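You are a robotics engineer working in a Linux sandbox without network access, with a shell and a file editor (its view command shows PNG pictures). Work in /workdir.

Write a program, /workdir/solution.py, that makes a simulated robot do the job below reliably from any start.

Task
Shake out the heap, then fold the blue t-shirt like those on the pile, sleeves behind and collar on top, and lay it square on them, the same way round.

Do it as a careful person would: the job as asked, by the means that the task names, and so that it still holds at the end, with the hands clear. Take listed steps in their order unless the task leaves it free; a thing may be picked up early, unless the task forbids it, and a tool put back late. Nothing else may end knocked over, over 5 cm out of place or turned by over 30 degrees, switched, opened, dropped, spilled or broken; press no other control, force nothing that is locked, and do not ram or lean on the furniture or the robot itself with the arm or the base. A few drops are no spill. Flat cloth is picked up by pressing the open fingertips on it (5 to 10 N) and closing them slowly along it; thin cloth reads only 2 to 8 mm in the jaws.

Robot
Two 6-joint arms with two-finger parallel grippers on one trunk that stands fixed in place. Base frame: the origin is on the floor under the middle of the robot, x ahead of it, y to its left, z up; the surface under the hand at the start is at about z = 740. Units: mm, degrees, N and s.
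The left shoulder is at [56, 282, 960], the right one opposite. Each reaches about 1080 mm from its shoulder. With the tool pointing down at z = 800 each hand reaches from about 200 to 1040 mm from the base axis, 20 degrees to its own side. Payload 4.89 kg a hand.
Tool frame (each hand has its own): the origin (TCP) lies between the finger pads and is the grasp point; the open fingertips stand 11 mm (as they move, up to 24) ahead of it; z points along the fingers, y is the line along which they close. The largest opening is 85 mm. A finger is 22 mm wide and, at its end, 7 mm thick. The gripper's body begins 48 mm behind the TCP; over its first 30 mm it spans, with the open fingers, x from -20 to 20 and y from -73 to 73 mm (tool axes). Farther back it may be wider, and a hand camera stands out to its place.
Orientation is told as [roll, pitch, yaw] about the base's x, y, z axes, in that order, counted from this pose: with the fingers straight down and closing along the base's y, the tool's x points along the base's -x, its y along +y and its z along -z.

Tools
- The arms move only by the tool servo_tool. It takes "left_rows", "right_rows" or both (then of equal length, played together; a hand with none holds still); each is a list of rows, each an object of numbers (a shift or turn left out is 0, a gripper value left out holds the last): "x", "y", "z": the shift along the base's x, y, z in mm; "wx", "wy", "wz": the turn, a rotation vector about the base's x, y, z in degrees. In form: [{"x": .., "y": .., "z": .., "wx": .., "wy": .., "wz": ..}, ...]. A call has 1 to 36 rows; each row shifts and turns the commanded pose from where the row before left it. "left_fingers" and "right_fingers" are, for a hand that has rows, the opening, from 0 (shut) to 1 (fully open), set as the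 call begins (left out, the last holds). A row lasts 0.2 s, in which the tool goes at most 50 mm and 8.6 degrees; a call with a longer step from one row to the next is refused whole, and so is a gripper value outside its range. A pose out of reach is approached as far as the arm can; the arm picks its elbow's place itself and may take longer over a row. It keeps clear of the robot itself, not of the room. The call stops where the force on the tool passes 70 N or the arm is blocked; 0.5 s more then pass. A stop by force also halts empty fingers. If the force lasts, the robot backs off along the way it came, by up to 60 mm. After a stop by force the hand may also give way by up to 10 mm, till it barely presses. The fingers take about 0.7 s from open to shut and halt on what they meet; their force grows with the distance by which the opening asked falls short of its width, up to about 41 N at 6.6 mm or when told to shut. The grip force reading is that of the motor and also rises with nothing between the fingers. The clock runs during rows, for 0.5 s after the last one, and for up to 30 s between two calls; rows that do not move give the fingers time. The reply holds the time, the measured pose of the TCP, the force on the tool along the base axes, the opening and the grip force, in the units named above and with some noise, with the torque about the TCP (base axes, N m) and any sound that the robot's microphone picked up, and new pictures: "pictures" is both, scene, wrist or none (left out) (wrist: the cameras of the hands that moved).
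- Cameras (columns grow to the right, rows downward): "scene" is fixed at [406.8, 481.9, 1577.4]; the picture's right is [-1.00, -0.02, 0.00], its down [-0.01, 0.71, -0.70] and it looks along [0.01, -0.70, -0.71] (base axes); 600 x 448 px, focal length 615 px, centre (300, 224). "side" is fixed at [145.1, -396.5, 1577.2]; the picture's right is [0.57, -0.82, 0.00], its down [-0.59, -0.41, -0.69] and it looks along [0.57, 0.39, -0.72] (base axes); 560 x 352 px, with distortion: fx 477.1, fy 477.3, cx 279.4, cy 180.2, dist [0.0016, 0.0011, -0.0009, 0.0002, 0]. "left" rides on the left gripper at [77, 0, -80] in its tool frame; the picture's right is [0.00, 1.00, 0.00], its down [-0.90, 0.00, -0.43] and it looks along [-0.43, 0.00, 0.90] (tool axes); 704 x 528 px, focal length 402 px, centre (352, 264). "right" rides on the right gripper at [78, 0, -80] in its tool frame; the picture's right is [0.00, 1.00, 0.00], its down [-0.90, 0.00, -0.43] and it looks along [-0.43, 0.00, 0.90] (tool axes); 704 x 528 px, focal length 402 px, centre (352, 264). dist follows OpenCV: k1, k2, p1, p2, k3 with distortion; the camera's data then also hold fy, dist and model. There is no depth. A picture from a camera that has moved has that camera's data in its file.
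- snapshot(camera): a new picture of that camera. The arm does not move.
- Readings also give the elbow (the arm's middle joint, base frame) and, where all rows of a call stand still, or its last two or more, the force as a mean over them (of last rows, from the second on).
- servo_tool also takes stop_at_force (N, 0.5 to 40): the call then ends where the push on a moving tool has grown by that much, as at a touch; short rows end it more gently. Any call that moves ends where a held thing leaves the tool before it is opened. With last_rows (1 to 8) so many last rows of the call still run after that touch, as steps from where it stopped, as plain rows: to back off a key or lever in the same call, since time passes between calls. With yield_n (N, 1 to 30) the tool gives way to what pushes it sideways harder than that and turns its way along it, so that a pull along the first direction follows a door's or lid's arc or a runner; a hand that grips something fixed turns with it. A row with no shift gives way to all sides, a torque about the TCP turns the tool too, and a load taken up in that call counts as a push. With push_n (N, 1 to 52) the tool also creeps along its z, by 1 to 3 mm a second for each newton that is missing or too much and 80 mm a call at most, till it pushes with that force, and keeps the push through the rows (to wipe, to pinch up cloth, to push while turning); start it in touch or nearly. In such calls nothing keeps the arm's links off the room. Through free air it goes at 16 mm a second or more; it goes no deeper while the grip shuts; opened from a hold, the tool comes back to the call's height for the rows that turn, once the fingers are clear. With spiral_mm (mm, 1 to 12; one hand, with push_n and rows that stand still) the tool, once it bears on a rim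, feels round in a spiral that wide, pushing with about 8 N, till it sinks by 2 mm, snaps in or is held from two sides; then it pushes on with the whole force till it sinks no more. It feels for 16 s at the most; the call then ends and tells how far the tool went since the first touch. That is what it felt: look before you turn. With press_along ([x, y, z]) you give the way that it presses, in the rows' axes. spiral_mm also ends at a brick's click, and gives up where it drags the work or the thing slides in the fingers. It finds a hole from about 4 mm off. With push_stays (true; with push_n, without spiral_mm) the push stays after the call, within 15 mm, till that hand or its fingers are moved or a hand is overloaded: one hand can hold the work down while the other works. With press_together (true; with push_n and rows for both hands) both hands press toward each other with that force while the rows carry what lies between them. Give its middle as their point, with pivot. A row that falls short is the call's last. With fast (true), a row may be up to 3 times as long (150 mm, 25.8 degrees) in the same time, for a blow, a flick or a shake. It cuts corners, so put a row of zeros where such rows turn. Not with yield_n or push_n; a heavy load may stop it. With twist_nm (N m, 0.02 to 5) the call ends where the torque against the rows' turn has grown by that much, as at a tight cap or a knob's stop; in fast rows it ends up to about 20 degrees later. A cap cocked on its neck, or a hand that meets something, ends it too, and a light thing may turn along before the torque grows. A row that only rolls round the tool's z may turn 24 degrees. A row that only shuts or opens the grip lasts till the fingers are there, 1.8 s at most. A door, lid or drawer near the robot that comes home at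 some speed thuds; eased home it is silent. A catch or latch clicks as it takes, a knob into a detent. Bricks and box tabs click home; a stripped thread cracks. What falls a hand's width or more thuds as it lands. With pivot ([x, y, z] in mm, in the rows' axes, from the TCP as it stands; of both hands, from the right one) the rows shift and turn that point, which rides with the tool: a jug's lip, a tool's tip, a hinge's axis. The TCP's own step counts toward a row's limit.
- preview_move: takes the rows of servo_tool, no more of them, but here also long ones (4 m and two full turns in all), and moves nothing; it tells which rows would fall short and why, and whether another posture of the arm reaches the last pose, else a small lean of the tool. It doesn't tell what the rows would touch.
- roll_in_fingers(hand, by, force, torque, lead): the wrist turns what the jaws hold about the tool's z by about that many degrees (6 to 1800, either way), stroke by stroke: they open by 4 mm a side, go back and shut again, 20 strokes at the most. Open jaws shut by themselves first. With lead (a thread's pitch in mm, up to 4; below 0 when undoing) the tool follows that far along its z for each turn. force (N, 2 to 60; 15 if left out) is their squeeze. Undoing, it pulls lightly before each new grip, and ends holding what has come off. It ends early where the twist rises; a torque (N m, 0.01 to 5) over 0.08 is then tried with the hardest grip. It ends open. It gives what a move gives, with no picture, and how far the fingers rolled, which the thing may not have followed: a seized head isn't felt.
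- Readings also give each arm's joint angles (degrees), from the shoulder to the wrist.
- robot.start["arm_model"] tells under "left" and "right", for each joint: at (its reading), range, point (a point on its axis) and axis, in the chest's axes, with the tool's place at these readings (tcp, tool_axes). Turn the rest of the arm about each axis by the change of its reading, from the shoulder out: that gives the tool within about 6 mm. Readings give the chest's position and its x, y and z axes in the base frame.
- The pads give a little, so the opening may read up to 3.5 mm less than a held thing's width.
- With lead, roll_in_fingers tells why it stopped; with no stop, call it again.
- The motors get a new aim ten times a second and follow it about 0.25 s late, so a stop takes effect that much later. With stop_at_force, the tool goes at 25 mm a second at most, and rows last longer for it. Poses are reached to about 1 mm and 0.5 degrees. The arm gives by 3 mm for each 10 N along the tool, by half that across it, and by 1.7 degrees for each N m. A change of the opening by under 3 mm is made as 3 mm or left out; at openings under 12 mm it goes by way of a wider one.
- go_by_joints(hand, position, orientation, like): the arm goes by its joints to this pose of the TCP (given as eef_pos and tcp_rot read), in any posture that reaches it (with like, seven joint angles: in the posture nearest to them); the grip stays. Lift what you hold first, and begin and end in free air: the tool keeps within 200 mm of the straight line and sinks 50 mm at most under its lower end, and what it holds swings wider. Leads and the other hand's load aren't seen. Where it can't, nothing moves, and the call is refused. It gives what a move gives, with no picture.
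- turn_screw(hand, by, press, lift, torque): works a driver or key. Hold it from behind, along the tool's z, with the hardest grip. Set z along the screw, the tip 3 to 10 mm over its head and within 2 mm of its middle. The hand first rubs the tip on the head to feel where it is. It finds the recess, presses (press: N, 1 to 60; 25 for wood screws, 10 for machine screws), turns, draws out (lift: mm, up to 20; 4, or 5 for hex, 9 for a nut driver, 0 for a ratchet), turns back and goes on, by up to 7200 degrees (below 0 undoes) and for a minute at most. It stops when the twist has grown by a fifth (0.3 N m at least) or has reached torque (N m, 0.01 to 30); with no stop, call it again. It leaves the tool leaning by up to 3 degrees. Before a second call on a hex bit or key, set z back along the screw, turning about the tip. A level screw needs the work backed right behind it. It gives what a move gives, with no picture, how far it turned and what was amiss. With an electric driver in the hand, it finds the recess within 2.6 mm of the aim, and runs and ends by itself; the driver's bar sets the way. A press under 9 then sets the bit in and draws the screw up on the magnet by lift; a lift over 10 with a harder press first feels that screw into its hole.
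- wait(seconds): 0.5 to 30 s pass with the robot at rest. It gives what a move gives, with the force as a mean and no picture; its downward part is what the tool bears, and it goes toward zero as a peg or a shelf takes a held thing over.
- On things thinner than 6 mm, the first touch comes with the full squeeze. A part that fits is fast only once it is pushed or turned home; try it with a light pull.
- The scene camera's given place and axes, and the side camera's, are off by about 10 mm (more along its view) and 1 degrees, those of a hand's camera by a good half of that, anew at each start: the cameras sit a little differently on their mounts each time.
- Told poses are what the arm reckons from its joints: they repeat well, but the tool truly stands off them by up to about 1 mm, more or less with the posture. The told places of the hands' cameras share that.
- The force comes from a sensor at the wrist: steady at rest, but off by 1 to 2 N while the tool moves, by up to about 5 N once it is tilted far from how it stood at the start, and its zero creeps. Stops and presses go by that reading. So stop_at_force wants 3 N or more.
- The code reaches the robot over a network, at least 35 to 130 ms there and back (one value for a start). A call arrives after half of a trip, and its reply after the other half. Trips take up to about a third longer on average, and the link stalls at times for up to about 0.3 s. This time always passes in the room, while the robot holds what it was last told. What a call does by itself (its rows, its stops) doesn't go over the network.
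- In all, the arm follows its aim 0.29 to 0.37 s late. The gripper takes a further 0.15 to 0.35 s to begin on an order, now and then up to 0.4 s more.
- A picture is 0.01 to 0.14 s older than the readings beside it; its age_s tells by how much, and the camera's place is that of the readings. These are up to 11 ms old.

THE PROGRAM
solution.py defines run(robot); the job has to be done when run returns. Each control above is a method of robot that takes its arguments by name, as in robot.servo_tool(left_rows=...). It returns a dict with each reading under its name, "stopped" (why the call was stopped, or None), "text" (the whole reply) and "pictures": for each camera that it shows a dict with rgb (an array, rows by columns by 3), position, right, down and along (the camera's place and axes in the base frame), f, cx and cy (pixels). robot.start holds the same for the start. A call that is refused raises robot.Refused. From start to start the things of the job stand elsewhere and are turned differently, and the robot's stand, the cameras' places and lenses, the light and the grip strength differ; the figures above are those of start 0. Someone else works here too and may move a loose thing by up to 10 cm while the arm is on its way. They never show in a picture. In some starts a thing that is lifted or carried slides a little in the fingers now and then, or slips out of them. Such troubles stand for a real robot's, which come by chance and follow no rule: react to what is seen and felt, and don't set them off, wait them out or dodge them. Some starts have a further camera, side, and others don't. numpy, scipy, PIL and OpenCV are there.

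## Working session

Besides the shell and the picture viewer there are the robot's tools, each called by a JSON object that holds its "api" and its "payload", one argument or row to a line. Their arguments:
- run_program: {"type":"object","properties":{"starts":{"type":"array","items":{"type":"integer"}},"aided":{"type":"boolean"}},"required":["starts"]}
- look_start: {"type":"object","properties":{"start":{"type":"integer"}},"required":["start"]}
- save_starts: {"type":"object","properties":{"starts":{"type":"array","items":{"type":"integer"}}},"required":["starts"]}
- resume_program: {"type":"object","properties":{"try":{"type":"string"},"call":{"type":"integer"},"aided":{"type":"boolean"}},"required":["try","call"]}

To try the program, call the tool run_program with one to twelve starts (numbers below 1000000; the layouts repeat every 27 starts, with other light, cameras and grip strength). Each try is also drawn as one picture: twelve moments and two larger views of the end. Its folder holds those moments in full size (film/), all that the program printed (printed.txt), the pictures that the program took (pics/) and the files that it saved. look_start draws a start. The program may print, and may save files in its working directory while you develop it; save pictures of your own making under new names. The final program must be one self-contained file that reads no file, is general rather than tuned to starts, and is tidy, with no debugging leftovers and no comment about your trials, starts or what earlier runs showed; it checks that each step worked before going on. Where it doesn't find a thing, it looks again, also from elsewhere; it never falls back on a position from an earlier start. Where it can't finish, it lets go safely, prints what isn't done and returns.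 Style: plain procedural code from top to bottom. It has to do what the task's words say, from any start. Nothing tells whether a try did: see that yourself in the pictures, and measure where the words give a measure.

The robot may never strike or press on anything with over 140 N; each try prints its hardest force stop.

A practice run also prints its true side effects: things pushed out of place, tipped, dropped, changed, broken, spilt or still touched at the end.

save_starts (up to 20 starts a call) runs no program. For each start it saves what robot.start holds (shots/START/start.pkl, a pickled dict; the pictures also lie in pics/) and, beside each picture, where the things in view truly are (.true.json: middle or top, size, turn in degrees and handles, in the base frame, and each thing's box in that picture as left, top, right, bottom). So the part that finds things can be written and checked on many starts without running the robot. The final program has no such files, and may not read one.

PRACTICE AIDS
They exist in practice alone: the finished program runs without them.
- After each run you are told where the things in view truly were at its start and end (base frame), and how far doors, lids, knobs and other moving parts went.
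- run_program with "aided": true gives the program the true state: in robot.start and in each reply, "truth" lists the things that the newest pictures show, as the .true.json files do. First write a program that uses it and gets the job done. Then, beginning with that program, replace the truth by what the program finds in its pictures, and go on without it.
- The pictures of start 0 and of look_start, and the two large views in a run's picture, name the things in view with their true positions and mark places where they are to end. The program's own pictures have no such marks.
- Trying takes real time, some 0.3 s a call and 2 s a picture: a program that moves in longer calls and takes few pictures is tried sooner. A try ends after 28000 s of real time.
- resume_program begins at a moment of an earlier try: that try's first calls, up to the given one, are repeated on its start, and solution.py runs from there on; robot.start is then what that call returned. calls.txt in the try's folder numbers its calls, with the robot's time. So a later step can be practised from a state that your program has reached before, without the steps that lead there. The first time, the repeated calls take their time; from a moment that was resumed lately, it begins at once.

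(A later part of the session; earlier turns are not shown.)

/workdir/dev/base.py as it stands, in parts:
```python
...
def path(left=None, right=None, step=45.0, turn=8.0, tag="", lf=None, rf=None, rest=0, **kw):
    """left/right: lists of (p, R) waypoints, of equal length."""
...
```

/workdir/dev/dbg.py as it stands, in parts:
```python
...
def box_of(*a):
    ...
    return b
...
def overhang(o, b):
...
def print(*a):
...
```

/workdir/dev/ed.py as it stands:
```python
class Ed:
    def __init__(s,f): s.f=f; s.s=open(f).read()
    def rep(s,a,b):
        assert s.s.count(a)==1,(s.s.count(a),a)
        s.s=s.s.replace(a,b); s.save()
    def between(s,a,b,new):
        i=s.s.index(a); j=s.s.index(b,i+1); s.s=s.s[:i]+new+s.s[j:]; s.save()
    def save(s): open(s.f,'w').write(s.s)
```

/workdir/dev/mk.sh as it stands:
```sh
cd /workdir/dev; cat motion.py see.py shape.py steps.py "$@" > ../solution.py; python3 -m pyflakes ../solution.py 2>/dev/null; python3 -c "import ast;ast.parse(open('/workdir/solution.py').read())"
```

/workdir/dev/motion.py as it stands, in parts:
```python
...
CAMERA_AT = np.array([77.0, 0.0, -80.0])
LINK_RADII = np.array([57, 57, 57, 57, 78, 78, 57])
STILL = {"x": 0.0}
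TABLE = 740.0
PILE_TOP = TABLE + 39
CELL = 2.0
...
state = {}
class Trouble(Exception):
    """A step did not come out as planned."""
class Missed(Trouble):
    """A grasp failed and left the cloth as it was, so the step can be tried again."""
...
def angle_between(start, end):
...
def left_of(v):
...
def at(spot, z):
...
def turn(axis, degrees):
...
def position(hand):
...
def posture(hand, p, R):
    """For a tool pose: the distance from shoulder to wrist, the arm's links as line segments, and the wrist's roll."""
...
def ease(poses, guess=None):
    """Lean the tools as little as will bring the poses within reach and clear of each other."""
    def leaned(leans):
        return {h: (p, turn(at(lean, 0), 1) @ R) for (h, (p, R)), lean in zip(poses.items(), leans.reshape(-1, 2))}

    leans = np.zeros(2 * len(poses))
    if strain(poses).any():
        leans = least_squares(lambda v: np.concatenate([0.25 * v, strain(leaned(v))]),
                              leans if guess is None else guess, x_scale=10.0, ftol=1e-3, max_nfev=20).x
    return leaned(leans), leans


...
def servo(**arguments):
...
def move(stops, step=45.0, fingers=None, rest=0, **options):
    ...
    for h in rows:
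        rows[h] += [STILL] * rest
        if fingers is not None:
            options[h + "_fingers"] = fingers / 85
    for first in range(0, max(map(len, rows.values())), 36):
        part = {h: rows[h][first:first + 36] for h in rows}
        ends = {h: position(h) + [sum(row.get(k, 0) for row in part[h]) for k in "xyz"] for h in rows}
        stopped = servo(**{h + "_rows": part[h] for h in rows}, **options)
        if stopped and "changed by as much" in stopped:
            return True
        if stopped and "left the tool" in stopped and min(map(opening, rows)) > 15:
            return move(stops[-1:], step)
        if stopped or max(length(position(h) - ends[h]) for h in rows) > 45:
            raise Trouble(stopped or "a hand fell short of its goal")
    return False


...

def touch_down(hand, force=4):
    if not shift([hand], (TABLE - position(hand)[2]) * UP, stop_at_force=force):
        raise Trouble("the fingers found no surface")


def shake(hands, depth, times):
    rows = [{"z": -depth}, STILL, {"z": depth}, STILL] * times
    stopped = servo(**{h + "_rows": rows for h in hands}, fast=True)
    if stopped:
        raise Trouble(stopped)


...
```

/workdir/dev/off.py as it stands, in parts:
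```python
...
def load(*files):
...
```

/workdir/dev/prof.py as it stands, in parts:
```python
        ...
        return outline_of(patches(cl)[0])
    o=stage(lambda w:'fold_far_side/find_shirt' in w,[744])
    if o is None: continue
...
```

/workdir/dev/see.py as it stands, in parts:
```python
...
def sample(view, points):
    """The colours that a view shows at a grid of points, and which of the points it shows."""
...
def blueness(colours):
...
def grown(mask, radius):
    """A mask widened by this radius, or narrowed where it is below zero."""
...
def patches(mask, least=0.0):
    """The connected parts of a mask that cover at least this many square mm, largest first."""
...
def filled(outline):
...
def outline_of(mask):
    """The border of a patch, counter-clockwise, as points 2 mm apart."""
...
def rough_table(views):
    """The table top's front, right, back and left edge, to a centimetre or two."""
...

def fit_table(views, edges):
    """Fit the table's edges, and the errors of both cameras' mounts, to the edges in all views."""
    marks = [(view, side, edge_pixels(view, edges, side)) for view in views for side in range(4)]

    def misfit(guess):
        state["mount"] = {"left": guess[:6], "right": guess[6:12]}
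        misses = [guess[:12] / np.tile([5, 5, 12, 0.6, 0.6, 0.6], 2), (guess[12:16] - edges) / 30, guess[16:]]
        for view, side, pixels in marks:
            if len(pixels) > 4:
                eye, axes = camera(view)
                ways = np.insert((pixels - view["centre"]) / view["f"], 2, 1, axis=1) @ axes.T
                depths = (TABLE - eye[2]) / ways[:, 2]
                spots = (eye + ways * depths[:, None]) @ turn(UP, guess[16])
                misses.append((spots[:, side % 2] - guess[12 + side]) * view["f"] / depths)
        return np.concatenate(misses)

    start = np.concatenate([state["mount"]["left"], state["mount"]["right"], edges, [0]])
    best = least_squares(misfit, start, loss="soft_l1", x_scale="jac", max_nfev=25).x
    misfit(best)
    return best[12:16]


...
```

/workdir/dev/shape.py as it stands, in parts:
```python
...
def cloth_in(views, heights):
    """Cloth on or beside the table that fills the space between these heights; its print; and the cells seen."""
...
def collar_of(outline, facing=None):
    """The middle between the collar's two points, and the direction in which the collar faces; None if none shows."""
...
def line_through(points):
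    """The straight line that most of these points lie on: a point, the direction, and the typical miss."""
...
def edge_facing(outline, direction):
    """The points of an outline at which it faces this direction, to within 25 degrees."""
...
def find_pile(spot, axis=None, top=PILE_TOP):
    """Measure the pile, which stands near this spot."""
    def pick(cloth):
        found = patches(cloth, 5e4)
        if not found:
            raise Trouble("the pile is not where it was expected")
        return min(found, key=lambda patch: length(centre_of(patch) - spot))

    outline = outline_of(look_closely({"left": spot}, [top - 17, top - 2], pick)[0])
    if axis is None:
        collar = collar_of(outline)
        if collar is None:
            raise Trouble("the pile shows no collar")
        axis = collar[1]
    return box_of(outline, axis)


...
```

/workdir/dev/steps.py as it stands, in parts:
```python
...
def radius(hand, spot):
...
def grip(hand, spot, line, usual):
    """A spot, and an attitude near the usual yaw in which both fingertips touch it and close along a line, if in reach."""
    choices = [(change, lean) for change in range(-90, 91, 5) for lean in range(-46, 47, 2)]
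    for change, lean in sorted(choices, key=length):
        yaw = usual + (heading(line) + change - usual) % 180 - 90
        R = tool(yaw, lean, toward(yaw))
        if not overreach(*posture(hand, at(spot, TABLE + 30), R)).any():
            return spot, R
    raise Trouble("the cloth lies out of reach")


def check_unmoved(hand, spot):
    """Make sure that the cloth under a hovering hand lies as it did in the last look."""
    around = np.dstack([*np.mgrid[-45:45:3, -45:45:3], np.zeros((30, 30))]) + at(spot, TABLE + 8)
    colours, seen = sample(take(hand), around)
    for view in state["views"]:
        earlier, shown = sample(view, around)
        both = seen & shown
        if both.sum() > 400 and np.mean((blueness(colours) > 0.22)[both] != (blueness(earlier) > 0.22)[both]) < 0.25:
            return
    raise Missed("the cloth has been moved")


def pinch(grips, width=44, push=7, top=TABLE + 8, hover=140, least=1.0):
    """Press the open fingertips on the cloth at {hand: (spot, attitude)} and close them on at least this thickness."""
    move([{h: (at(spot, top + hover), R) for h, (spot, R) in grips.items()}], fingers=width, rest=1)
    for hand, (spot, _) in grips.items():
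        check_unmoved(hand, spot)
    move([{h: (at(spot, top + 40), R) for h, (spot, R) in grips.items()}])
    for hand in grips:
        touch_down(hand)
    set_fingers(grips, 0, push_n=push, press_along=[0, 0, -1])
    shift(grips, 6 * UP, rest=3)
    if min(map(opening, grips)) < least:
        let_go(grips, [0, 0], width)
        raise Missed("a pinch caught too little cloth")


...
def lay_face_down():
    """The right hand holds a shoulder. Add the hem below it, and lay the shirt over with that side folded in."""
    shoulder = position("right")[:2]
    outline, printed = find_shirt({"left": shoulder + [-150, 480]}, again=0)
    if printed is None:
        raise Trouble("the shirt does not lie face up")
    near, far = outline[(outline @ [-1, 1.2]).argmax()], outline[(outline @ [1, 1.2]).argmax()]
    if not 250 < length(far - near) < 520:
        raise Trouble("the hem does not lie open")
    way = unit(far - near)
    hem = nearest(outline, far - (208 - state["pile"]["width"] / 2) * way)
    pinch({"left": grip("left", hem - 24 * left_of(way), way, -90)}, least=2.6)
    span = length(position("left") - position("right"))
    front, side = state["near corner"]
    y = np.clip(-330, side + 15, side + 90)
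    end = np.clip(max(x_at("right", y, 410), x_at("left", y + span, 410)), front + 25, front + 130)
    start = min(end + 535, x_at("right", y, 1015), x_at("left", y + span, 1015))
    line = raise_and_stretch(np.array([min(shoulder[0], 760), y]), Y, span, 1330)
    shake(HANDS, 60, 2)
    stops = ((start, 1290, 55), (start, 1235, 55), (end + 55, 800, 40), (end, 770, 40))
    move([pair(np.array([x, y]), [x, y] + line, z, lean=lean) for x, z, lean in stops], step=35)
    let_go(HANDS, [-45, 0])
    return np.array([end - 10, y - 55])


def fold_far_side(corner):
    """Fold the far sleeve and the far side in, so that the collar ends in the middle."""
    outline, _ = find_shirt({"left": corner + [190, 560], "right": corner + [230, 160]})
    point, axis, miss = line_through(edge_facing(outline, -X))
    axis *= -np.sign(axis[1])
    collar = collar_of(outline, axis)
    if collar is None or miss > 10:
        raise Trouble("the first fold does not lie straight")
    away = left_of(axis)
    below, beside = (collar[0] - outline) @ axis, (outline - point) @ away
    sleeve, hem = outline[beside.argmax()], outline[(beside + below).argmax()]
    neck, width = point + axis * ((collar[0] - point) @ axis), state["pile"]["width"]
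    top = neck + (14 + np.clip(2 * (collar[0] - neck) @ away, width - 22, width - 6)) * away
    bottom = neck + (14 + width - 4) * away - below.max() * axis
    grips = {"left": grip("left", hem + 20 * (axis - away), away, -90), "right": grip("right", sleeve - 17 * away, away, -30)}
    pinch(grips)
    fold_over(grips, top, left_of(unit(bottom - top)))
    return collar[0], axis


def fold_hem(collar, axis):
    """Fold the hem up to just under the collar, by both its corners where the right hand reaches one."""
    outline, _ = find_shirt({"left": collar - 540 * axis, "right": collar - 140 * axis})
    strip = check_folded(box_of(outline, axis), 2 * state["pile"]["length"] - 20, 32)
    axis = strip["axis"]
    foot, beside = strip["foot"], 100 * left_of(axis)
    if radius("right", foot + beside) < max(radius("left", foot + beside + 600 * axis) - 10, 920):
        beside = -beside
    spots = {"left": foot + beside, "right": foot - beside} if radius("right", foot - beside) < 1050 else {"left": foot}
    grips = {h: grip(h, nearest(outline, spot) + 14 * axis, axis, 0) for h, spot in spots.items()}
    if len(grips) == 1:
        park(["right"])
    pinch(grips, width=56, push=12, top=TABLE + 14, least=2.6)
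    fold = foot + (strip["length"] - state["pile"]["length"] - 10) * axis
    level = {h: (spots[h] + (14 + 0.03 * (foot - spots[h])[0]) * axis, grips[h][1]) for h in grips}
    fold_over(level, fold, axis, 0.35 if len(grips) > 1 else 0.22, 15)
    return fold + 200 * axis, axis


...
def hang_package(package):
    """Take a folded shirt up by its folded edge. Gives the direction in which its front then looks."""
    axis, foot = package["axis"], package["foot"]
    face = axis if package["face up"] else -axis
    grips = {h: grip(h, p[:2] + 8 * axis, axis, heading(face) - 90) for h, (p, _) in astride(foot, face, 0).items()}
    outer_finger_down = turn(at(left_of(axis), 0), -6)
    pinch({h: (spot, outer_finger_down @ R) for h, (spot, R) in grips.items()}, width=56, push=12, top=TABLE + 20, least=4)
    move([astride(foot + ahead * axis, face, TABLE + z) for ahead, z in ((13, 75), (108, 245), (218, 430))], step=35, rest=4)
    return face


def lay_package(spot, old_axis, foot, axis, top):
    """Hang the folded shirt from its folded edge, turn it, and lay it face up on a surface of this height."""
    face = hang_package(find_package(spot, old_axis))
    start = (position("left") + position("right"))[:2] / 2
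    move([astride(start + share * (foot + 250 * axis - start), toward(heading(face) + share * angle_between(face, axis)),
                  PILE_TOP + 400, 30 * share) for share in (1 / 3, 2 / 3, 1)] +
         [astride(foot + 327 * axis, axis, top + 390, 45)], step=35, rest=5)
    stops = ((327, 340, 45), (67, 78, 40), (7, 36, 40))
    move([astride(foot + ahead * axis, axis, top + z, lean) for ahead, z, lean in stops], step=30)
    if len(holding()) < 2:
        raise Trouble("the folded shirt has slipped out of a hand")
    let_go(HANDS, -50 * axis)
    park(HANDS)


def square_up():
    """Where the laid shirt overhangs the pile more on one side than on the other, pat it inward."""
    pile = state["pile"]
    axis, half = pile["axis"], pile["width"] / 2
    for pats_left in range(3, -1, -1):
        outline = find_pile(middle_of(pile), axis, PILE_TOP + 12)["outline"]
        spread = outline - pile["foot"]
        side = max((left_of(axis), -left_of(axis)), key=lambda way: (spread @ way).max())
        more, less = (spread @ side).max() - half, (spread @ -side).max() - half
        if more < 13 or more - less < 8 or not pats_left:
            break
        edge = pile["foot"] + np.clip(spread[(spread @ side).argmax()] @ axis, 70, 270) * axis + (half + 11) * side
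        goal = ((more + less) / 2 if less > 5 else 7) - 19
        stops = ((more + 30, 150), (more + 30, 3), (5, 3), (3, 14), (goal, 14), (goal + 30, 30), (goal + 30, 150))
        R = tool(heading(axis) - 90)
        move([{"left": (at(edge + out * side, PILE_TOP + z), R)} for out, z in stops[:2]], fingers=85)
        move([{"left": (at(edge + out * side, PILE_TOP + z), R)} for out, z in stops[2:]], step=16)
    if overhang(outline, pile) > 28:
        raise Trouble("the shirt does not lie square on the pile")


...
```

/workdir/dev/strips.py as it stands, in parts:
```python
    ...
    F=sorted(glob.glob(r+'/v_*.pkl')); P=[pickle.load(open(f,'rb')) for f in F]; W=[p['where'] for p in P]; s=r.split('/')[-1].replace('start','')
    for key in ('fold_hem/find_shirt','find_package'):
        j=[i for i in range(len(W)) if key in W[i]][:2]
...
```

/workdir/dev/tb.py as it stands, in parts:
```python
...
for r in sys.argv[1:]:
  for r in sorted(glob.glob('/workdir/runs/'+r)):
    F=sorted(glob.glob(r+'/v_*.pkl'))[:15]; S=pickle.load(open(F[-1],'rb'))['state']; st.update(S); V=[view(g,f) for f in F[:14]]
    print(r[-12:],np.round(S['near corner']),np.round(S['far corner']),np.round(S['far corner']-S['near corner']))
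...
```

View /workdir/dev/m.png

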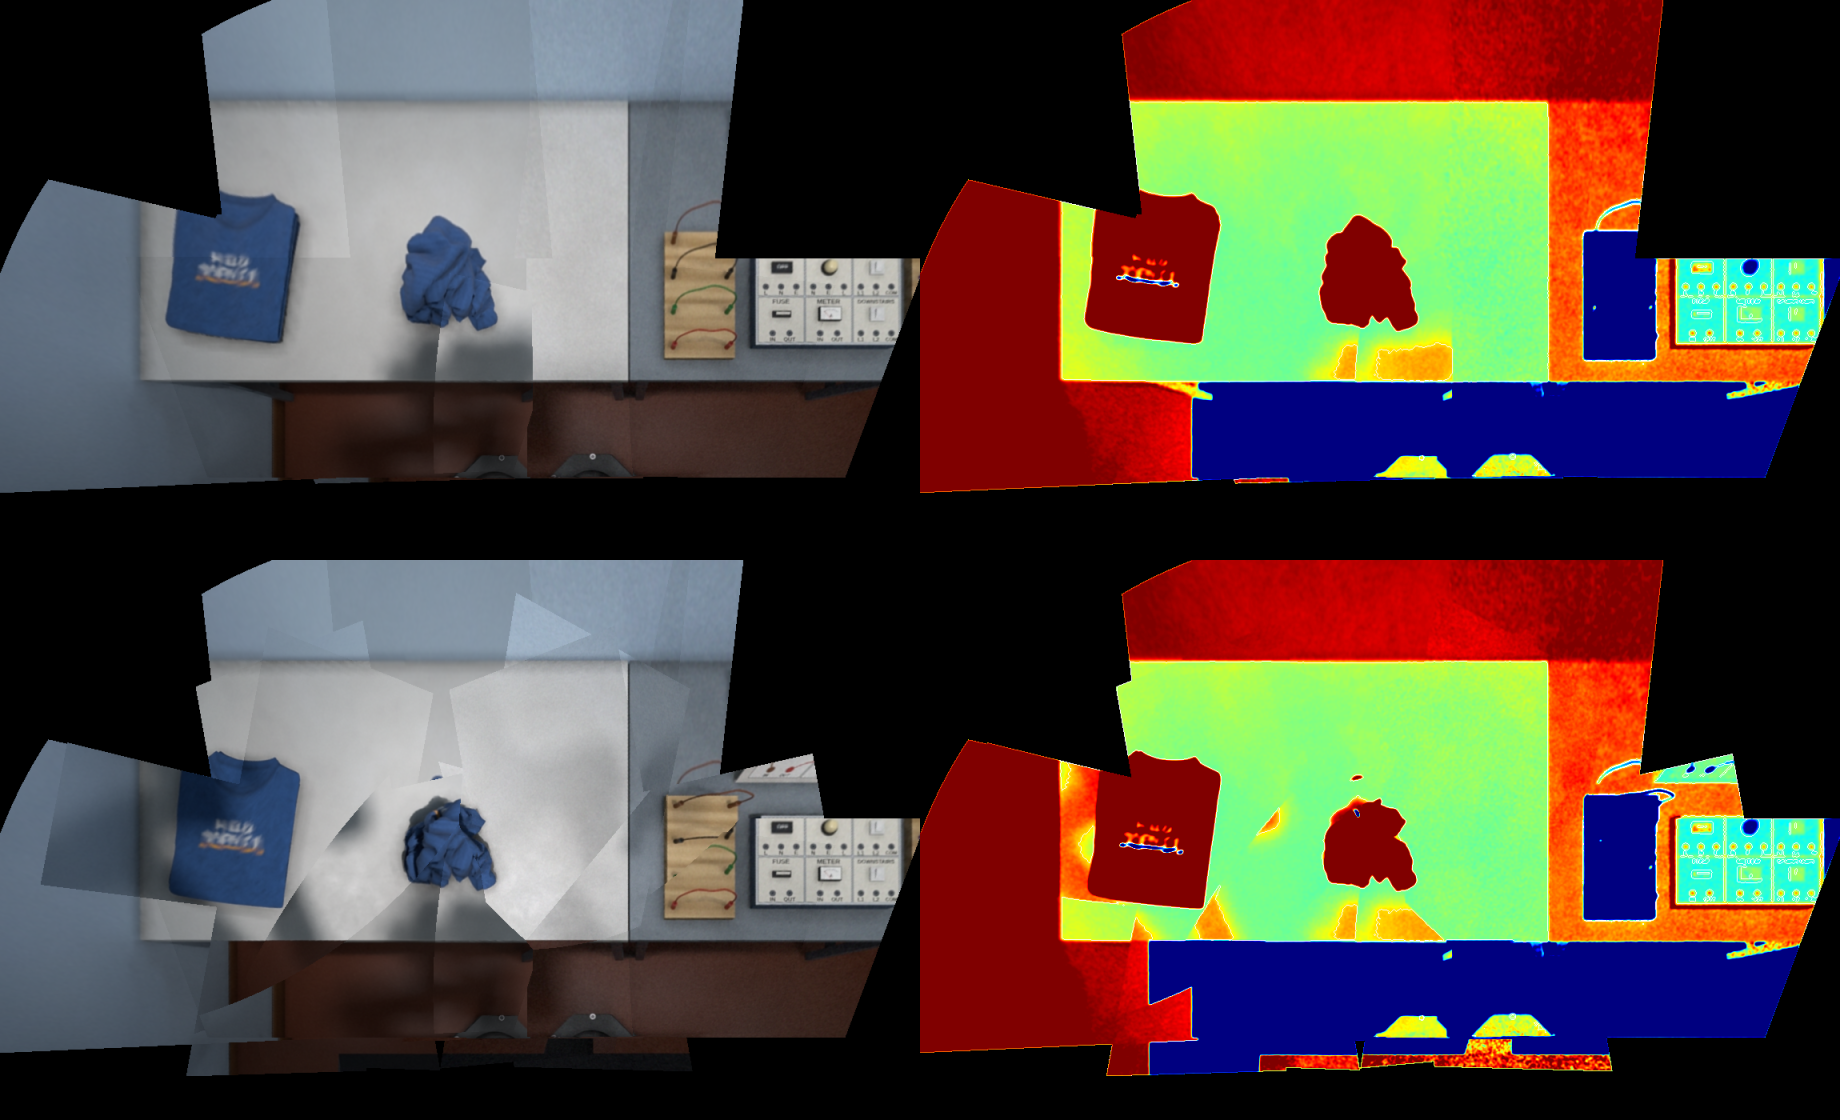

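```bash
cd /workdir/dev; cat > /tmp/e2.py <<'EOF'
import sys; sys.path.insert(0,'/workdir/dev')
from ed import Ed
e=Ed('see.py')
e.rep('''    fit_table(views, edges)
    edges = fit_table(views, rough_table(views))
''','''    left = fit_table(views, edges)[3]
    edges = fit_table(views, np.maximum(rough_table(views), [-np.inf] * 3 + [left]))
''')
e=Ed('motion.py')
e.rep('''    """Lean the tools as little as will bring the poses within reach and clear of each other."""
    def leaned(leans):
        return {h: (p, turn(at(lean, 0), 1) @ R) for (h, (p, R)), lean in zip(poses.items(), leans.reshape(-1, 2))}
''','''    """Lean the tools about their fingertips, as little as will bring them within reach and clear of each other."""
    def leaned(leans):
        turned = {h: turn(at(lean, 0), 1) @ poses[h][1] for h, lean in zip(poses, leans.reshape(-1, 2))}
        return {h: (p + FINGERTIP * (R - turned[h])[:, 2], turned[h]) for h, (p, R) in poses.items()}
''')
e.rep("LINK_RADII = ","FINGERTIP = 24.0\nLINK_RADII = ")
e.between('def touch_down','def shake','''def touch_down(hand):
    rows = [{"z": (TABLE - position(hand)[2]) / 3}] * 3
    if TOUCH not in (servo(**{hand + "_rows": rows}, stop_at_force=4) or ""):
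        raise Trouble("the fingers found no surface")


''')
e.rep('''"changed by as much" in stopped''','TOUCH in stopped')
e.rep('''STILL = {"x": 0.0}\n''','''STILL = {"x": 0.0}\nTOUCH = "changed by as much"\n''')
e=Ed('steps.py')
e.rep("posture(hand, at(spot, TABLE + 30), R)","posture(hand, at(spot, TABLE + 22), R)")
e.between('''    for view in state["views"]:
        earlier''','def pinch','''    changes = []
    for view in state["views"]:
        earlier, shown = sample(view, around)
        if (seen & shown).sum() > 400:
            changes.append(np.mean(((blueness(colours) > 0.22) != (blueness(earlier) > 0.22))[seen & shown]))
    if min(changes, default=0) > 0.25:
        raise Missed("the cloth has been moved")


''')
e.rep("(at(spot, top + hover), R)","(at(spot, top) - hover * R[:, 2], R)")
e.rep("way, -90)}, least=2.6)","way, -90)}, width=54, push=10, least=2.8)")
e.rep('''radius("right", foot - beside) < 1050''','''radius("right", foot - beside) < 1015''')
e.rep("p[:2] + 8 * axis","p[:2] + 14 * axis")
e.rep("((13, 75), (108, 245), (218, 430))","((19, 75), (114, 245), (224, 430))")
e.rep("((327, 340, 45), (67, 78, 40), (7, 36, 40))","((327, 338, 45), (71, 78, 40), (11, 36, 40))")
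e.rep("if more < 13 or more - less < 8","if more < 15 or more - less < 8")
e.rep("for out, z in stops[:2]], fingers=85)","for out, z in stops[:2]], fingers=50)")
e.rep("70, 270) * axis","50, 290) * axis")
e.rep("for pats_left in range(3, -1, -1)","for pats_left in range(2, -1, -1)")
e.rep("overhang(outline, pile) > 28","overhang(outline, pile) > 25")
EOF
python3 /tmp/e2.py; cat > st2.py <<'EOF'
"""statistics of the face-down lay and of the strip"""
from off import *
g=load('motion','see','shape','steps'); st=g['state']; globals().update({k:v for k,v in g.items() if callable(v) or k in 'X Y'.split()})
from off import view
for r in sys.argv[1:]:
  for r in sorted(glob.glob('/workdir/runs/'+r)):
    F=sorted(glob.glob(r+'/v_*.pkl')); P=[pickle.load(open(f,'rb')) for f in F]; W=[p['where'] for p in P]; s=r.split('/')[-1].replace('start','')
    for n in range(1,len(W)):
        key=[k for k in ('fold_far_side/find_shirt','fold_hem/find_shirt') if k in W[n] and k not in W[n-1]]
        if not key: continue
        j=[i for i in range(n,min(n+4,len(W))) if all(key[0] in w for w in W[n:i+1])]
        st.update(P[n]['state']); V=[view(g,F[i]) for i in j]
        o=outline_of(patches(cloth_in(V,[744])[0]&~grown(filled(st['pile']['outline']),10))[0])
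        if 'far' in key[0]:
            point,axis,miss=line_through(edge_facing(o,-X)); axis*=-np.sign(axis[1]); c=collar_of(o,axis)
            if not c: print(s,'no collar'); continue
            below,beside=(c[0]-o)@axis,(o-point)@left_of(axis); k=(below+beside).argmax()
            print('\n%-7s miss %.1f collar %3.0f ang %4.1f hem beside %3.0f below %3.0f/%3.0f sleeve %3.0f'%(s,miss,(c[0]-point)@left_of(axis),angle_between(axis,c[1]),beside[k],below[k],below.max(),beside.max()),end='')
        else:
            b=box_of(o,-Y); c=collar_of(o,b['axis'])
            print(' | strip %3.0f x %3.0f over %2.0f collar %s'%(b['width'],b['length'],overhang(o,b),'%3.0f ang %4.1f'%((c[0]-b['foot'])@left_of(b['axis']),angle_between(b['axis'],c[1])) if c else '?'),end='')
EOF
python3 st2.py '035*' '036*' '041*' '042*'; cat > tb2.py <<'EOF'
from off import *
g=load('motion','see','shape'); st=g['state']
for r in sys.argv[1:]:
  for r in sorted(glob.glob('/workdir/runs/'+r)):
    F=sorted(glob.glob(r+'/v_*.pkl'))[:14]
    if len(F)<14: continue
    it=iter(F); g0=g.get('_take') or g['take']; g['_take']=g0
    def take(h):
        g['take']=g0; v=view(g,next(it)); g['take']=take; return v
    g['take']=take; g['move']=lambda *a,**k:0; g['vantage']=lambda *a:0
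    g['survey_table'](380); print(r[-11:],(st['far corner']-st['near corner']).round(),end=' ')
EOF
python3 tb2.py '04[12]*' '036*'
```

```text
035_1   miss 1.2 collar 138 ang -1.6 hem beside 329 below 678/680 sleeve 498 | strip 281 x 674 over  6 collar   7 ang  0.1
035_18  miss 2.7 collar 119 ang -8.9 hem beside 351 below 652/686 sleeve 498 | strip 253 x 682 over 13 collar   1 ang -6.4
035_22  miss 2.2 collar 136 ang -1.8 hem beside 368 below 665/689 sleeve 501 | strip 275 x 678 over  9 collar   2 ang -1.4
035_4   miss 0.9 collar 139 ang -3.2 hem beside 382 below 656/691 sleeve 506 | strip 270 x 680 over 11 collar   7 ang -2.6
036_27  miss 0.8 collar 132 ang -2.4 hem beside 363 below 663/687 sleeve 482 | strip 267 x 679 over  7 collar   3 ang -1.6
036_34  miss 1.4 collar 131 ang  1.1 hem beside 320 below 670/674 sleeve 489 | strip 256 x 673 over  9 collar  10 ang  1.6
036_35  miss 1.2 collar 131 ang -4.1 hem beside 367 below 659/690 sleeve 497 | strip 254 x 682 over  9 collar   4 ang -2.4
036_44  miss 2.2 collar 121 ang -4.4 hem beside 380 below 652/698 sleeve 494 | strip 248 x 682 over 17 collar   1 ang -3.6
036_49  miss 1.7 collar 129 ang  0.6 hem beside 352 below 668/686 sleeve 486 | strip 266 x 681 over  5 collar   2 ang  1.4
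036_53  miss 1.2 collar 130 ang -1.7 hem beside 343 below 672/674 sleeve 490 | strip 256 x 676 over  6 collar  10 ang  0.1
041_54  miss 2.1 collar 124 ang -3.7 hem beside 358 below 665/689 sleeve 487 | strip 256 x 680 over  9 collar   2 ang -2.3
041_56  miss 2.4 collar 123 ang -5.3 hem beside 378 below 652/695 sleeve 497 | strip 255 x 679 over 15 collar   2 ang -3.0
041_61  miss 1.4 collar 126 ang -5.8 hem beside 384 below 652/700 sleeve 483 | strip 249 x 685 over 13 collar   8 ang -4.8
041_61  miss 2.2 collar 128 ang  0.0 hem beside 349 below 671/693 sleeve 494 | strip 246 x 681 over 13 collar  12 ang  1.7
041_61  miss 1.6 collar 128 ang -3.7 hem beside 379 below 651/703 sleeve 497 | strip 250 x 686 over 14 collar  10 ang -3.2
041_71  miss 2.2 collar 128 ang -1.2 hem beside 346 below 681/691 sleeve 498 | strip 258 x 685 over 15 collar   6 ang  0.3
041_71  miss 1.9 collar 131 ang -3.7 hem beside 355 below 665/693 sleeve 489 | strip 265 x 676 over 11 collar   6 ang -2.1
041_80  miss 1.3 collar 131 ang -4.5 hem beside 377 below 664/703 sleeve 501 | strip 251 x 685 over 20 collar  12 ang -3.1
041_80  miss 5.1 collar 124 ang -5.8 hem beside 340 below 669/671 sleeve 500 | strip 252 x 651 over 24 collar   7 ang -2.8
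042_31  miss 0.4 collar 124 ang -4.4 hem beside 468 below 566/699 sleeve 470 | strip 269 x 672 over 19 collar  12 ang -1.1
042_45  miss 1.4 collar 123 ang -3.3 hem beside 358 below 667/694 sleeve 488 | strip 251 x 685 over 11 collar  10 ang -1.4 | strip 254 x 681 over  9 collar   4 ang -2.8 | strip 255 x 680 over  8 collar   3 ang -2.9
042_56  miss 2.0 collar 124 ang -0.6 hem beside 347 below 665/678 sleeve 491 | strip 256 x 674 over 10 collar   3 ang  0.3
042_61  miss 0.9 collar 113 ang -6.7 hem beside 388 below 650/707 sleeve 490
042_61  miss 1.2 collar 112 ang -6.8 hem beside 388 below 650/707 sleeve 489
042_61  miss 1.0 collar 112 ang -6.9 hem beside 388 below 650/707 sleeve 490
042_62  miss 1.7 collar 110 ang -4.0 hem beside 357 below 655/692 sleeve 469 | strip 212 x 690 over 13 collar   1 ang -4.7
042_71  miss 3.0 collar 124 ang -6.4 hem beside 393 below 659/704 sleeve 499 | strip 256 x 689 over 13 collar   3 ang -3.4 | strip 257 x 694 over 14 collar  -6 ang -5.7
042_76  miss 1.8 collar 123 ang -3.1 hem beside 362 below 662/683 sleeve 483 | strip 258 x 679 over  6 collar   4 ang -1.5
042_80  miss 2.2 collar 124 ang -4.8 hem beside 381 below 656/704 sleeve 500
042_80  miss 2.3 collar 125 ang -4.7 hem beside 380 below 657/704 sleeve 500
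042_80  miss 2.3 collar 126 ang -4.6 hem beside 380 below 657/704 sleeve 500041_start54 [ 699. 1219.] 041_start56 [ 698. 1218.] 041_start61 [ 700. 1220.] 041_start71 [ 701. 1221.] 041_start76 [ 699. 1218.] 041_start80 [ 703. 1222.] 042_start31 [ 700. 1220.] 042_start45 [ 700. 1221.] 042_start56 [ 698. 1218.] 042_start61 [ 701. 1220.] 042_start62 [ 700. 1221.] 042_start71 [ 701. 1221.] 042_start76 [ 699. 1218.] 042_start80 [ 703. 1223.] 036_start27 [ 699. 1220.] 036_start34 [ 700. 1220.] 036_start35 [ 699. 1219.] 036_start44 [ 700. 1220.] 036_start49 [ 701. 1218.] 036_start53 [ 700. 1220.] 
```

```bash
cd /workdir/dev; cat > /tmp/e3.py <<'EOF'
import sys; sys.path.insert(0,'/workdir/dev')
from ed import Ed
e=Ed('steps.py')
e.rep('''    neck, width = point''','''    if (hem - point) @ away > 425:
        raise Trouble("the hem gapes, as only one of its layers was caught")
    neck, width = point''')
e.rep('''    axis = strip["axis"]
    foot, beside = strip["foot"], 100 * left_of(axis)
''','''    axis, foot = strip["axis"], strip["foot"]
    collar, beside = collar_of(outline, axis), 100 * left_of(axis)
    if collar and abs((collar[0] - foot) @ left_of(axis)) > 22:
        raise Trouble("the collar is not in the middle")
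''')
EOF
python3 /tmp/e3.py; python3 dry.py 2>&1 | grep -v "row \|draw\|push \[\|sim " | head -90; sh mk.sh dbg.py
```

```text
layout 0 [ 250. -472.] (530, 508, -105)
layout 1 [ 250. -572.] (477, 382, -91)
layout 2 [ 400. -622.] (709, 338, -100)
layout 3 [ 400. -422.] (621, 598, -91)
layout 4 [ 500. -322.] (791, 655, -92)
  grip turned -20 lean 30 right [ 999. -196.] ['fold_far_side', 'retried']
  141.7 n=19 retried/fold_hem/pinch/move [770, 625, -16, 84, 11, 0, 0] [756, 295, 894] [-2, 3, 0] [553, 293, 894] [2, -3, 0] gap
layout 5 [ 450. -572.] (736, 370, -83)
layout 6 [ 350. -272.] (630, 691, -93)
  grip turned -5 lean 8 right [ 935. -148.] ['fold_far_side', 'retried']
  141.1 n=19 retried/fold_hem/pinch/move [770, 560, -16, 89, 11, 0, 0] [689, 345, 894] [-1, 3, 0] [486, 343, 894] [2, -3, 0] gap
layout 7 [350.  28.] (584, 997, -94)
  grip turned -25 lean 28 right [815. 197.] ['lay_face_up', 'retried']
  grip turned -20 lean 34 right [885. 152.] ['fold_far_side', 'retried']
  grip turned 5 lean 12 right [630. 326.] ['hang_package', 'lay_package']
layout 8 [ 450. -172.] (727, 800, -97)
  grip turned 30 lean 24 right [860. 107.] ['lay_face_up', 'retried']
  grip turned -20 lean 22 right [949. -49.] ['fold_far_side', 'retried']
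  grip turned 20 lean 24 right [501. 444.] ['fold_hem', 'retried']
layout 9 [ 300. -522.] (607, 440, -85)
layout 10 [ 400. -422.] (724, 529, -94)
layout 11 [ 450. -522.] (713, 455, -98)
layout 12 [ 450. -372.] (759, 574, -81)
  grip turned 5 lean 12 right [703. 270.] ['fold_hem', 'retried']
layout 13 [ 400. -322.] (639, 619, -85)
  140.9 n=19 retried/fold_hem/pinch/move [725, 560, -16, 84, 11, 0, 0] [684, 295, 894] [-2, 3, 0] [481, 293, 894] [2, -3, 0] gap
layout 14 [ 250. -372.] (564, 581, -95)
layout 15 [ 500. -472.] (790, 500, -90)
  grip turned -20 lean 24 right [ 999. -271.] ['fold_far_side', 'retried']
  grip turned 5 lean 12 right [755. 218.] ['fold_hem', 'retried']
layout 16 [ 400. -322.] (690, 640, -90)
  141.9 n=19 retried/fold_hem/pinch/move [725, 560, -16, 84, 11, 0, 0] [684, 295, 894] [-2, 3, 0] [481, 293, 894] [2, -3, 0] gap
layout 17 [ 300. -122.] (590, 840, -90)
  grip turned -10 lean 18 right [905.   4.] ['fold_far_side', 'retried']
  grip turned 30 lean 34 right [459. 494.] ['fold_hem', 'retried']
layout 18 [ 550. -472.] (810, 510, -80)
  grip turned -45 lean 32 right [1049. -272.] ['fold_far_side', 'retried']
  grip turned 5 lean 24 right [803. 218.] ['fold_hem', 'retried']
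layout 19 [ 200. -522.] (543, 438, -99)
layout 20 [ 450. -522.] (738, 429, -88)
layout 21 [ 300. -622.] (533, 332, -84)
layout 22 [ 200. -422.] (412, 550, -89)
layout 23 [ 300. -122.] (590, 840, -90)
  grip turned -10 lean 18 right [905.   4.] ['fold_far_side', 'retried']
  grip turned 30 lean 34 right [459. 494.] ['fold_hem', 'retried']
layout 24 [ 300. -422.] (546, 522, -83)
layout 25 [ 500. -522.] (785, 472, -86)
  grip turned -20 lean 24 right [ 999. -321.] ['fold_far_side', 'retried']
layout 26 [350. -72.] (563, 943, -90)
  grip turned -15 lean 18 right [793. 153.] ['lay_face_up', 'retried']
  grip turned -20 lean 30 right [929.  52.] ['fold_far_side', 'retried']
```

{"api": "run_program", "payload": {
  "starts": [71,80,61,62,45,31,39,33,42,48,46,52],
  "aided": true
}}

```text
start 71: the program ran to its end; ended at 338 s after 158 calls; force stops 0; side effects: none; picture: runs/043_start71/film.png
truly, at the start (base frame, mm): blue t-shirt middle [478.0, 287.0, 784.0], its own corners (two of the hem, then the upper outer ends) [[392.0, 247.0, 745.0], [481.0, 308.0, 742.0], [445.0, 138.0, 752.0], [392.0, 320.0, 741.0]], the middle of its top edge [593.0, 294.0, 744.0], 12% lying open; folded blue t-shirt middle [636.0, 834.0, 769.0], turned -81.0 degrees
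truly, at the end (base frame, mm): blue t-shirt middle [597.0, 841.0, 793.0], its own corners (two of the hem, then the upper outer ends) [[730.0, 968.0, 791.0], [740.0, 804.0, 792.0], [674.0, 911.0, 792.0], [665.0, 807.0, 804.0]], the middle of its top edge [775.0, 876.0, 781.0], 27% lying open

start 80: the program ran to its end; ended at 351 s after 164 calls; force stops 0; side effects: none; picture: runs/043_start80/film.png
truly, at the start (base frame, mm): blue t-shirt middle [566.0, 408.0, 784.0], its own corners (two of the hem, then the upper outer ends) [[472.0, 406.0, 744.0], [578.0, 426.0, 742.0], [477.0, 286.0, 752.0], [502.0, 473.0, 741.0]], the middle of its top edge [675.0, 368.0, 744.0], 12% lying open
truly, at the end (base frame, mm): blue t-shirt middle [556.0, 957.0, 793.0], its own corners (two of the hem, then the upper outer ends) [[697.0, 1076.0, 781.0], [688.0, 867.0, 783.0], [659.0, 989.0, 790.0], [636.0, 928.0, 808.0]], the middle of its top edge [735.0, 958.0, 781.0], 29% lying open

start 61: the program ran to its end; ended at 379 s after 181 calls; force stops 0; side effects: none; picture: runs/043_start61/film.png
truly, at the start (base frame, mm): blue t-shirt middle [561.0, 463.0, 784.0], its own corners (two of the hem, then the upper outer ends) [[468.0, 480.0, 744.0], [576.0, 479.0, 742.0], [449.0, 360.0, 752.0], [511.0, 539.0, 741.0]], the middle of its top edge [659.0, 402.0, 744.0], 12% lying open
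truly, at the end (base frame, mm): blue t-shirt middle [592.0, 1009.0, 792.0], its own corners (two of the hem, then the upper outer ends) [[752.0, 1067.0, 787.0], [719.0, 928.0, 784.0], [687.0, 1042.0, 784.0], [675.0, 984.0, 791.0]], the middle of its top edge [769.0, 1010.0, 781.0], 29% lying open

start 62: the program ran to its end; ended at 338 s after 159 calls; force stops 0; side effects: tee pile was pushed out of place; picture: runs/043_start62/film.png
truly, at the start (base frame, mm): blue t-shirt middle [676.0, 295.0, 784.0], its own corners (two of the hem, then the upper outer ends) [[582.0, 300.0, 744.0], [689.0, 312.0, 742.0], [578.0, 179.0, 752.0], [616.0, 364.0, 741.0]], the middle of its top edge [781.0, 247.0, 744.0], 12% lying open
truly, at the end (base frame, mm): blue t-shirt middle [711.0, 810.0, 793.0], its own corners (two of the hem, then the upper outer ends) [[910.0, 887.0, 789.0], [845.0, 732.0, 789.0], [777.0, 868.0, 786.0], [739.0, 738.0, 805.0]], the middle of its top edge [876.0, 764.0, 781.0], 26% lying open

start 45: the program ran to its end; ended at 345 s after 163 calls; force stops 0; side effects: none; picture: runs/043_start45/film.png
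truly, at the start (base frame, mm): blue t-shirt middle [769.0, -55.0, 784.0], its own corners (two of the hem, then the upper outer ends) [[677.0, -31.0, 745.0], [786.0, -40.0, 742.0], [649.0, -148.0, 752.0], [725.0, 25.0, 741.0]], the middle of its top edge [862.0, -123.0, 744.0], 12% lying open
truly, at the end (base frame, mm): blue t-shirt middle [772.0, 523.0, 792.0], its own corners (two of the hem, then the upper outer ends) [[928.0, 640.0, 780.0], [917.0, 416.0, 785.0], [848.0, 558.0, 784.0], [814.0, 449.0, 795.0]], the middle of its top edge [943.0, 488.0, 781.0], 27% lying open

start 31: the program ran to its end; ended at 356 s after 167 calls; force stops 0; side effects: none; picture: runs/043_start31/film.png
truly, at the start (base frame, mm): blue t-shirt middle [790.0, 67.0, 784.0], its own corners (two of the hem, then the upper outer ends) [[695.0, 62.0, 745.0], [801.0, 86.0, 742.0], [704.0, -58.0, 752.0], [724.0, 130.0, 741.0]], the middle of its top edge [899.0, 30.0, 744.0], 12% lying open
truly, at the end (base frame, mm): blue t-shirt middle [752.0, 667.0, 793.0], its own corners (two of the hem, then the upper outer ends) [[912.0, 719.0, 784.0], [882.0, 599.0, 783.0], [814.0, 716.0, 799.0], [814.0, 612.0, 802.0]], the middle of its top edge [929.0, 668.0, 781.0], 27% lying open
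t=314 An attempt failed: the shirt does not lie square on the pile
t=314 Not done: the shirt does not lie folded and square on the pile

start 39: the program ran to its end; ended at 345 s after 165 calls; force stops 0; side effects: none; picture: runs/043_start39/film.png
truly, at the start (base frame, mm): blue t-shirt middle [760.0, 19.0, 784.0], its own corners (two of the hem, then the upper outer ends) [[669.0, 44.0, 745.0], [777.0, 33.0, 742.0], [640.0, -73.0, 752.0], [717.0, 99.0, 741.0]], the middle of its top edge [853.0, -50.0, 744.0], 12% lying open; folded blue t-shirt middle [759.0, 574.0, 769.0], turned -81.0 degrees; folded blue t-shirt middle [773.0, 590.0, 749.0], turned -84.0 degrees
truly, at the end (base frame, mm): blue t-shirt middle [733.0, 593.0, 792.0], its own corners (two of the hem, then the upper outer ends) [[886.0, 668.0, 785.0], [877.0, 544.0, 787.0], [791.0, 661.0, 790.0], [801.0, 541.0, 796.0]], the middle of its top edge [903.0, 624.0, 781.0], 27% lying open

start 33: the program ran to its end; ended at 334 s after 159 calls; force stops 0; side effects: none; picture: runs/043_start33/film.png
truly, at the start (base frame, mm): blue t-shirt middle [581.0, 135.0, 784.0], its own corners (two of the hem, then the upper outer ends) [[486.0, 131.0, 745.0], [592.0, 154.0, 742.0], [495.0, 10.0, 752.0], [515.0, 198.0, 741.0]], the middle of its top edge [690.0, 98.0, 744.0], 12% lying open; folded blue t-shirt middle [630.0, 691.0, 769.0], turned -93.0 degrees
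truly, at the end (base frame, mm): blue t-shirt middle [627.0, 706.0, 793.0], its own corners (two of the hem, then the upper outer ends) [[793.0, 759.0, 784.0], [768.0, 636.0, 793.0], [682.0, 753.0, 796.0], [689.0, 650.0, 805.0]], the middle of its top edge [801.0, 695.0, 781.0], 27% lying open

start 42: the program ran to its end; ended at 392 s after 187 calls; force stops 0; side effects: none; picture: runs/043_start42/film.png
truly, at the start (base frame, mm): blue t-shirt middle [769.0, -89.0, 784.0], its own corners (two of the hem, then the upper outer ends) [[676.0, -70.0, 745.0], [785.0, -74.0, 742.0], [654.0, -189.0, 752.0], [720.0, -11.0, 741.0]], the middle of its top edge [865.0, -152.0, 744.0], 12% lying open
truly, at the end (base frame, mm): blue t-shirt middle [759.0, 498.0, 793.0], its own corners (two of the hem, then the upper outer ends) [[918.0, 541.0, 785.0], [896.0, 372.0, 796.0], [828.0, 539.0, 788.0], [833.0, 453.0, 800.0]], the middle of its top edge [924.0, 472.0, 781.0], 27% lying open
t=224 Trying again: a pinch caught too little cloth
t=249 Trying again: a pinch caught too little cloth

start 48: the program ran to its end; ended at 347 s after 167 calls; force stops 0; side effects: none; picture: runs/043_start48/film.png
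truly, at the start (base frame, mm): blue t-shirt middle [494.0, -195.0, 784.0], its own corners (two of the hem, then the upper outer ends) [[403.0, -221.0, 744.0], [501.0, -174.0, 742.0], [439.0, -337.0, 752.0], [415.0, -149.0, 741.0]], the middle of its top edge [609.0, -206.0, 744.0], 12% lying open; folded blue t-shirt middle [533.0, 332.0, 769.0], turned -84.0 degrees; folded blue t-shirt middle [547.0, 344.0, 749.0], turned -86.0 degrees
truly, at the end (base frame, mm): blue t-shirt middle [526.0, 330.0, 794.0], its own corners (two of the hem, then the upper outer ends) [[676.0, 450.0, 781.0], [681.0, 250.0, 787.0], [586.0, 367.0, 787.0], [615.0, 303.0, 817.0]], the middle of its top edge [698.0, 352.0, 781.0], 28% lying open
t=308 An attempt failed: the shirt does not lie square on the pile
t=308 Not done: the shirt does not lie folded and square on the pile

start 46: the program ran to its end; ended at 360 s after 165 calls; force stops 0; side effects: none; picture: runs/043_start46/film.png
truly, at the start (base frame, mm): blue t-shirt middle [489.0, -88.0, 784.0], its own corners (two of the hem, then the upper outer ends) [[407.0, -134.0, 745.0], [491.0, -66.0, 742.0], [469.0, -238.0, 752.0], [402.0, -61.0, 741.0]], the middle of its top edge [604.0, -72.0, 744.0], 12% lying open; folded blue t-shirt middle [543.0, 438.0, 769.0], turned -99.0 degrees; folded blue t-shirt middle [559.0, 439.0, 749.0], turned -102.0 degrees
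truly, at the end (base frame, mm): blue t-shirt middle [514.0, 452.0, 791.0], its own corners (two of the hem, then the upper outer ends) [[692.0, 486.0, 784.0], [643.0, 359.0, 791.0], [595.0, 489.0, 797.0], [558.0, 386.0, 796.0]], the middle of its top edge [686.0, 419.0, 781.0], 27% lying open

start 52: the program ran to its end; ended at 322 s after 159 calls; force stops 0; side effects: none; picture: runs/043_start52/film.png
truly, at the start (base frame, mm): blue t-shirt middle [693.0, -92.0, 784.0], its own corners (two of the hem, then the upper outer ends) [[600.0, -73.0, 744.0], [708.0, -77.0, 742.0], [579.0, -192.0, 752.0], [644.0, -15.0, 741.0]], the middle of its top edge [790.0, -155.0, 744.0], 12% lying open
truly, at the end (base frame, mm): blue t-shirt middle [759.0, 474.0, 793.0], its own corners (two of the hem, then the upper outer ends) [[907.0, 545.0, 788.0], [918.0, 412.0, 784.0], [817.0, 518.0, 796.0], [834.0, 427.0, 798.0]], the middle of its top edge [933.0, 475.0, 781.0], 27% lying open
```

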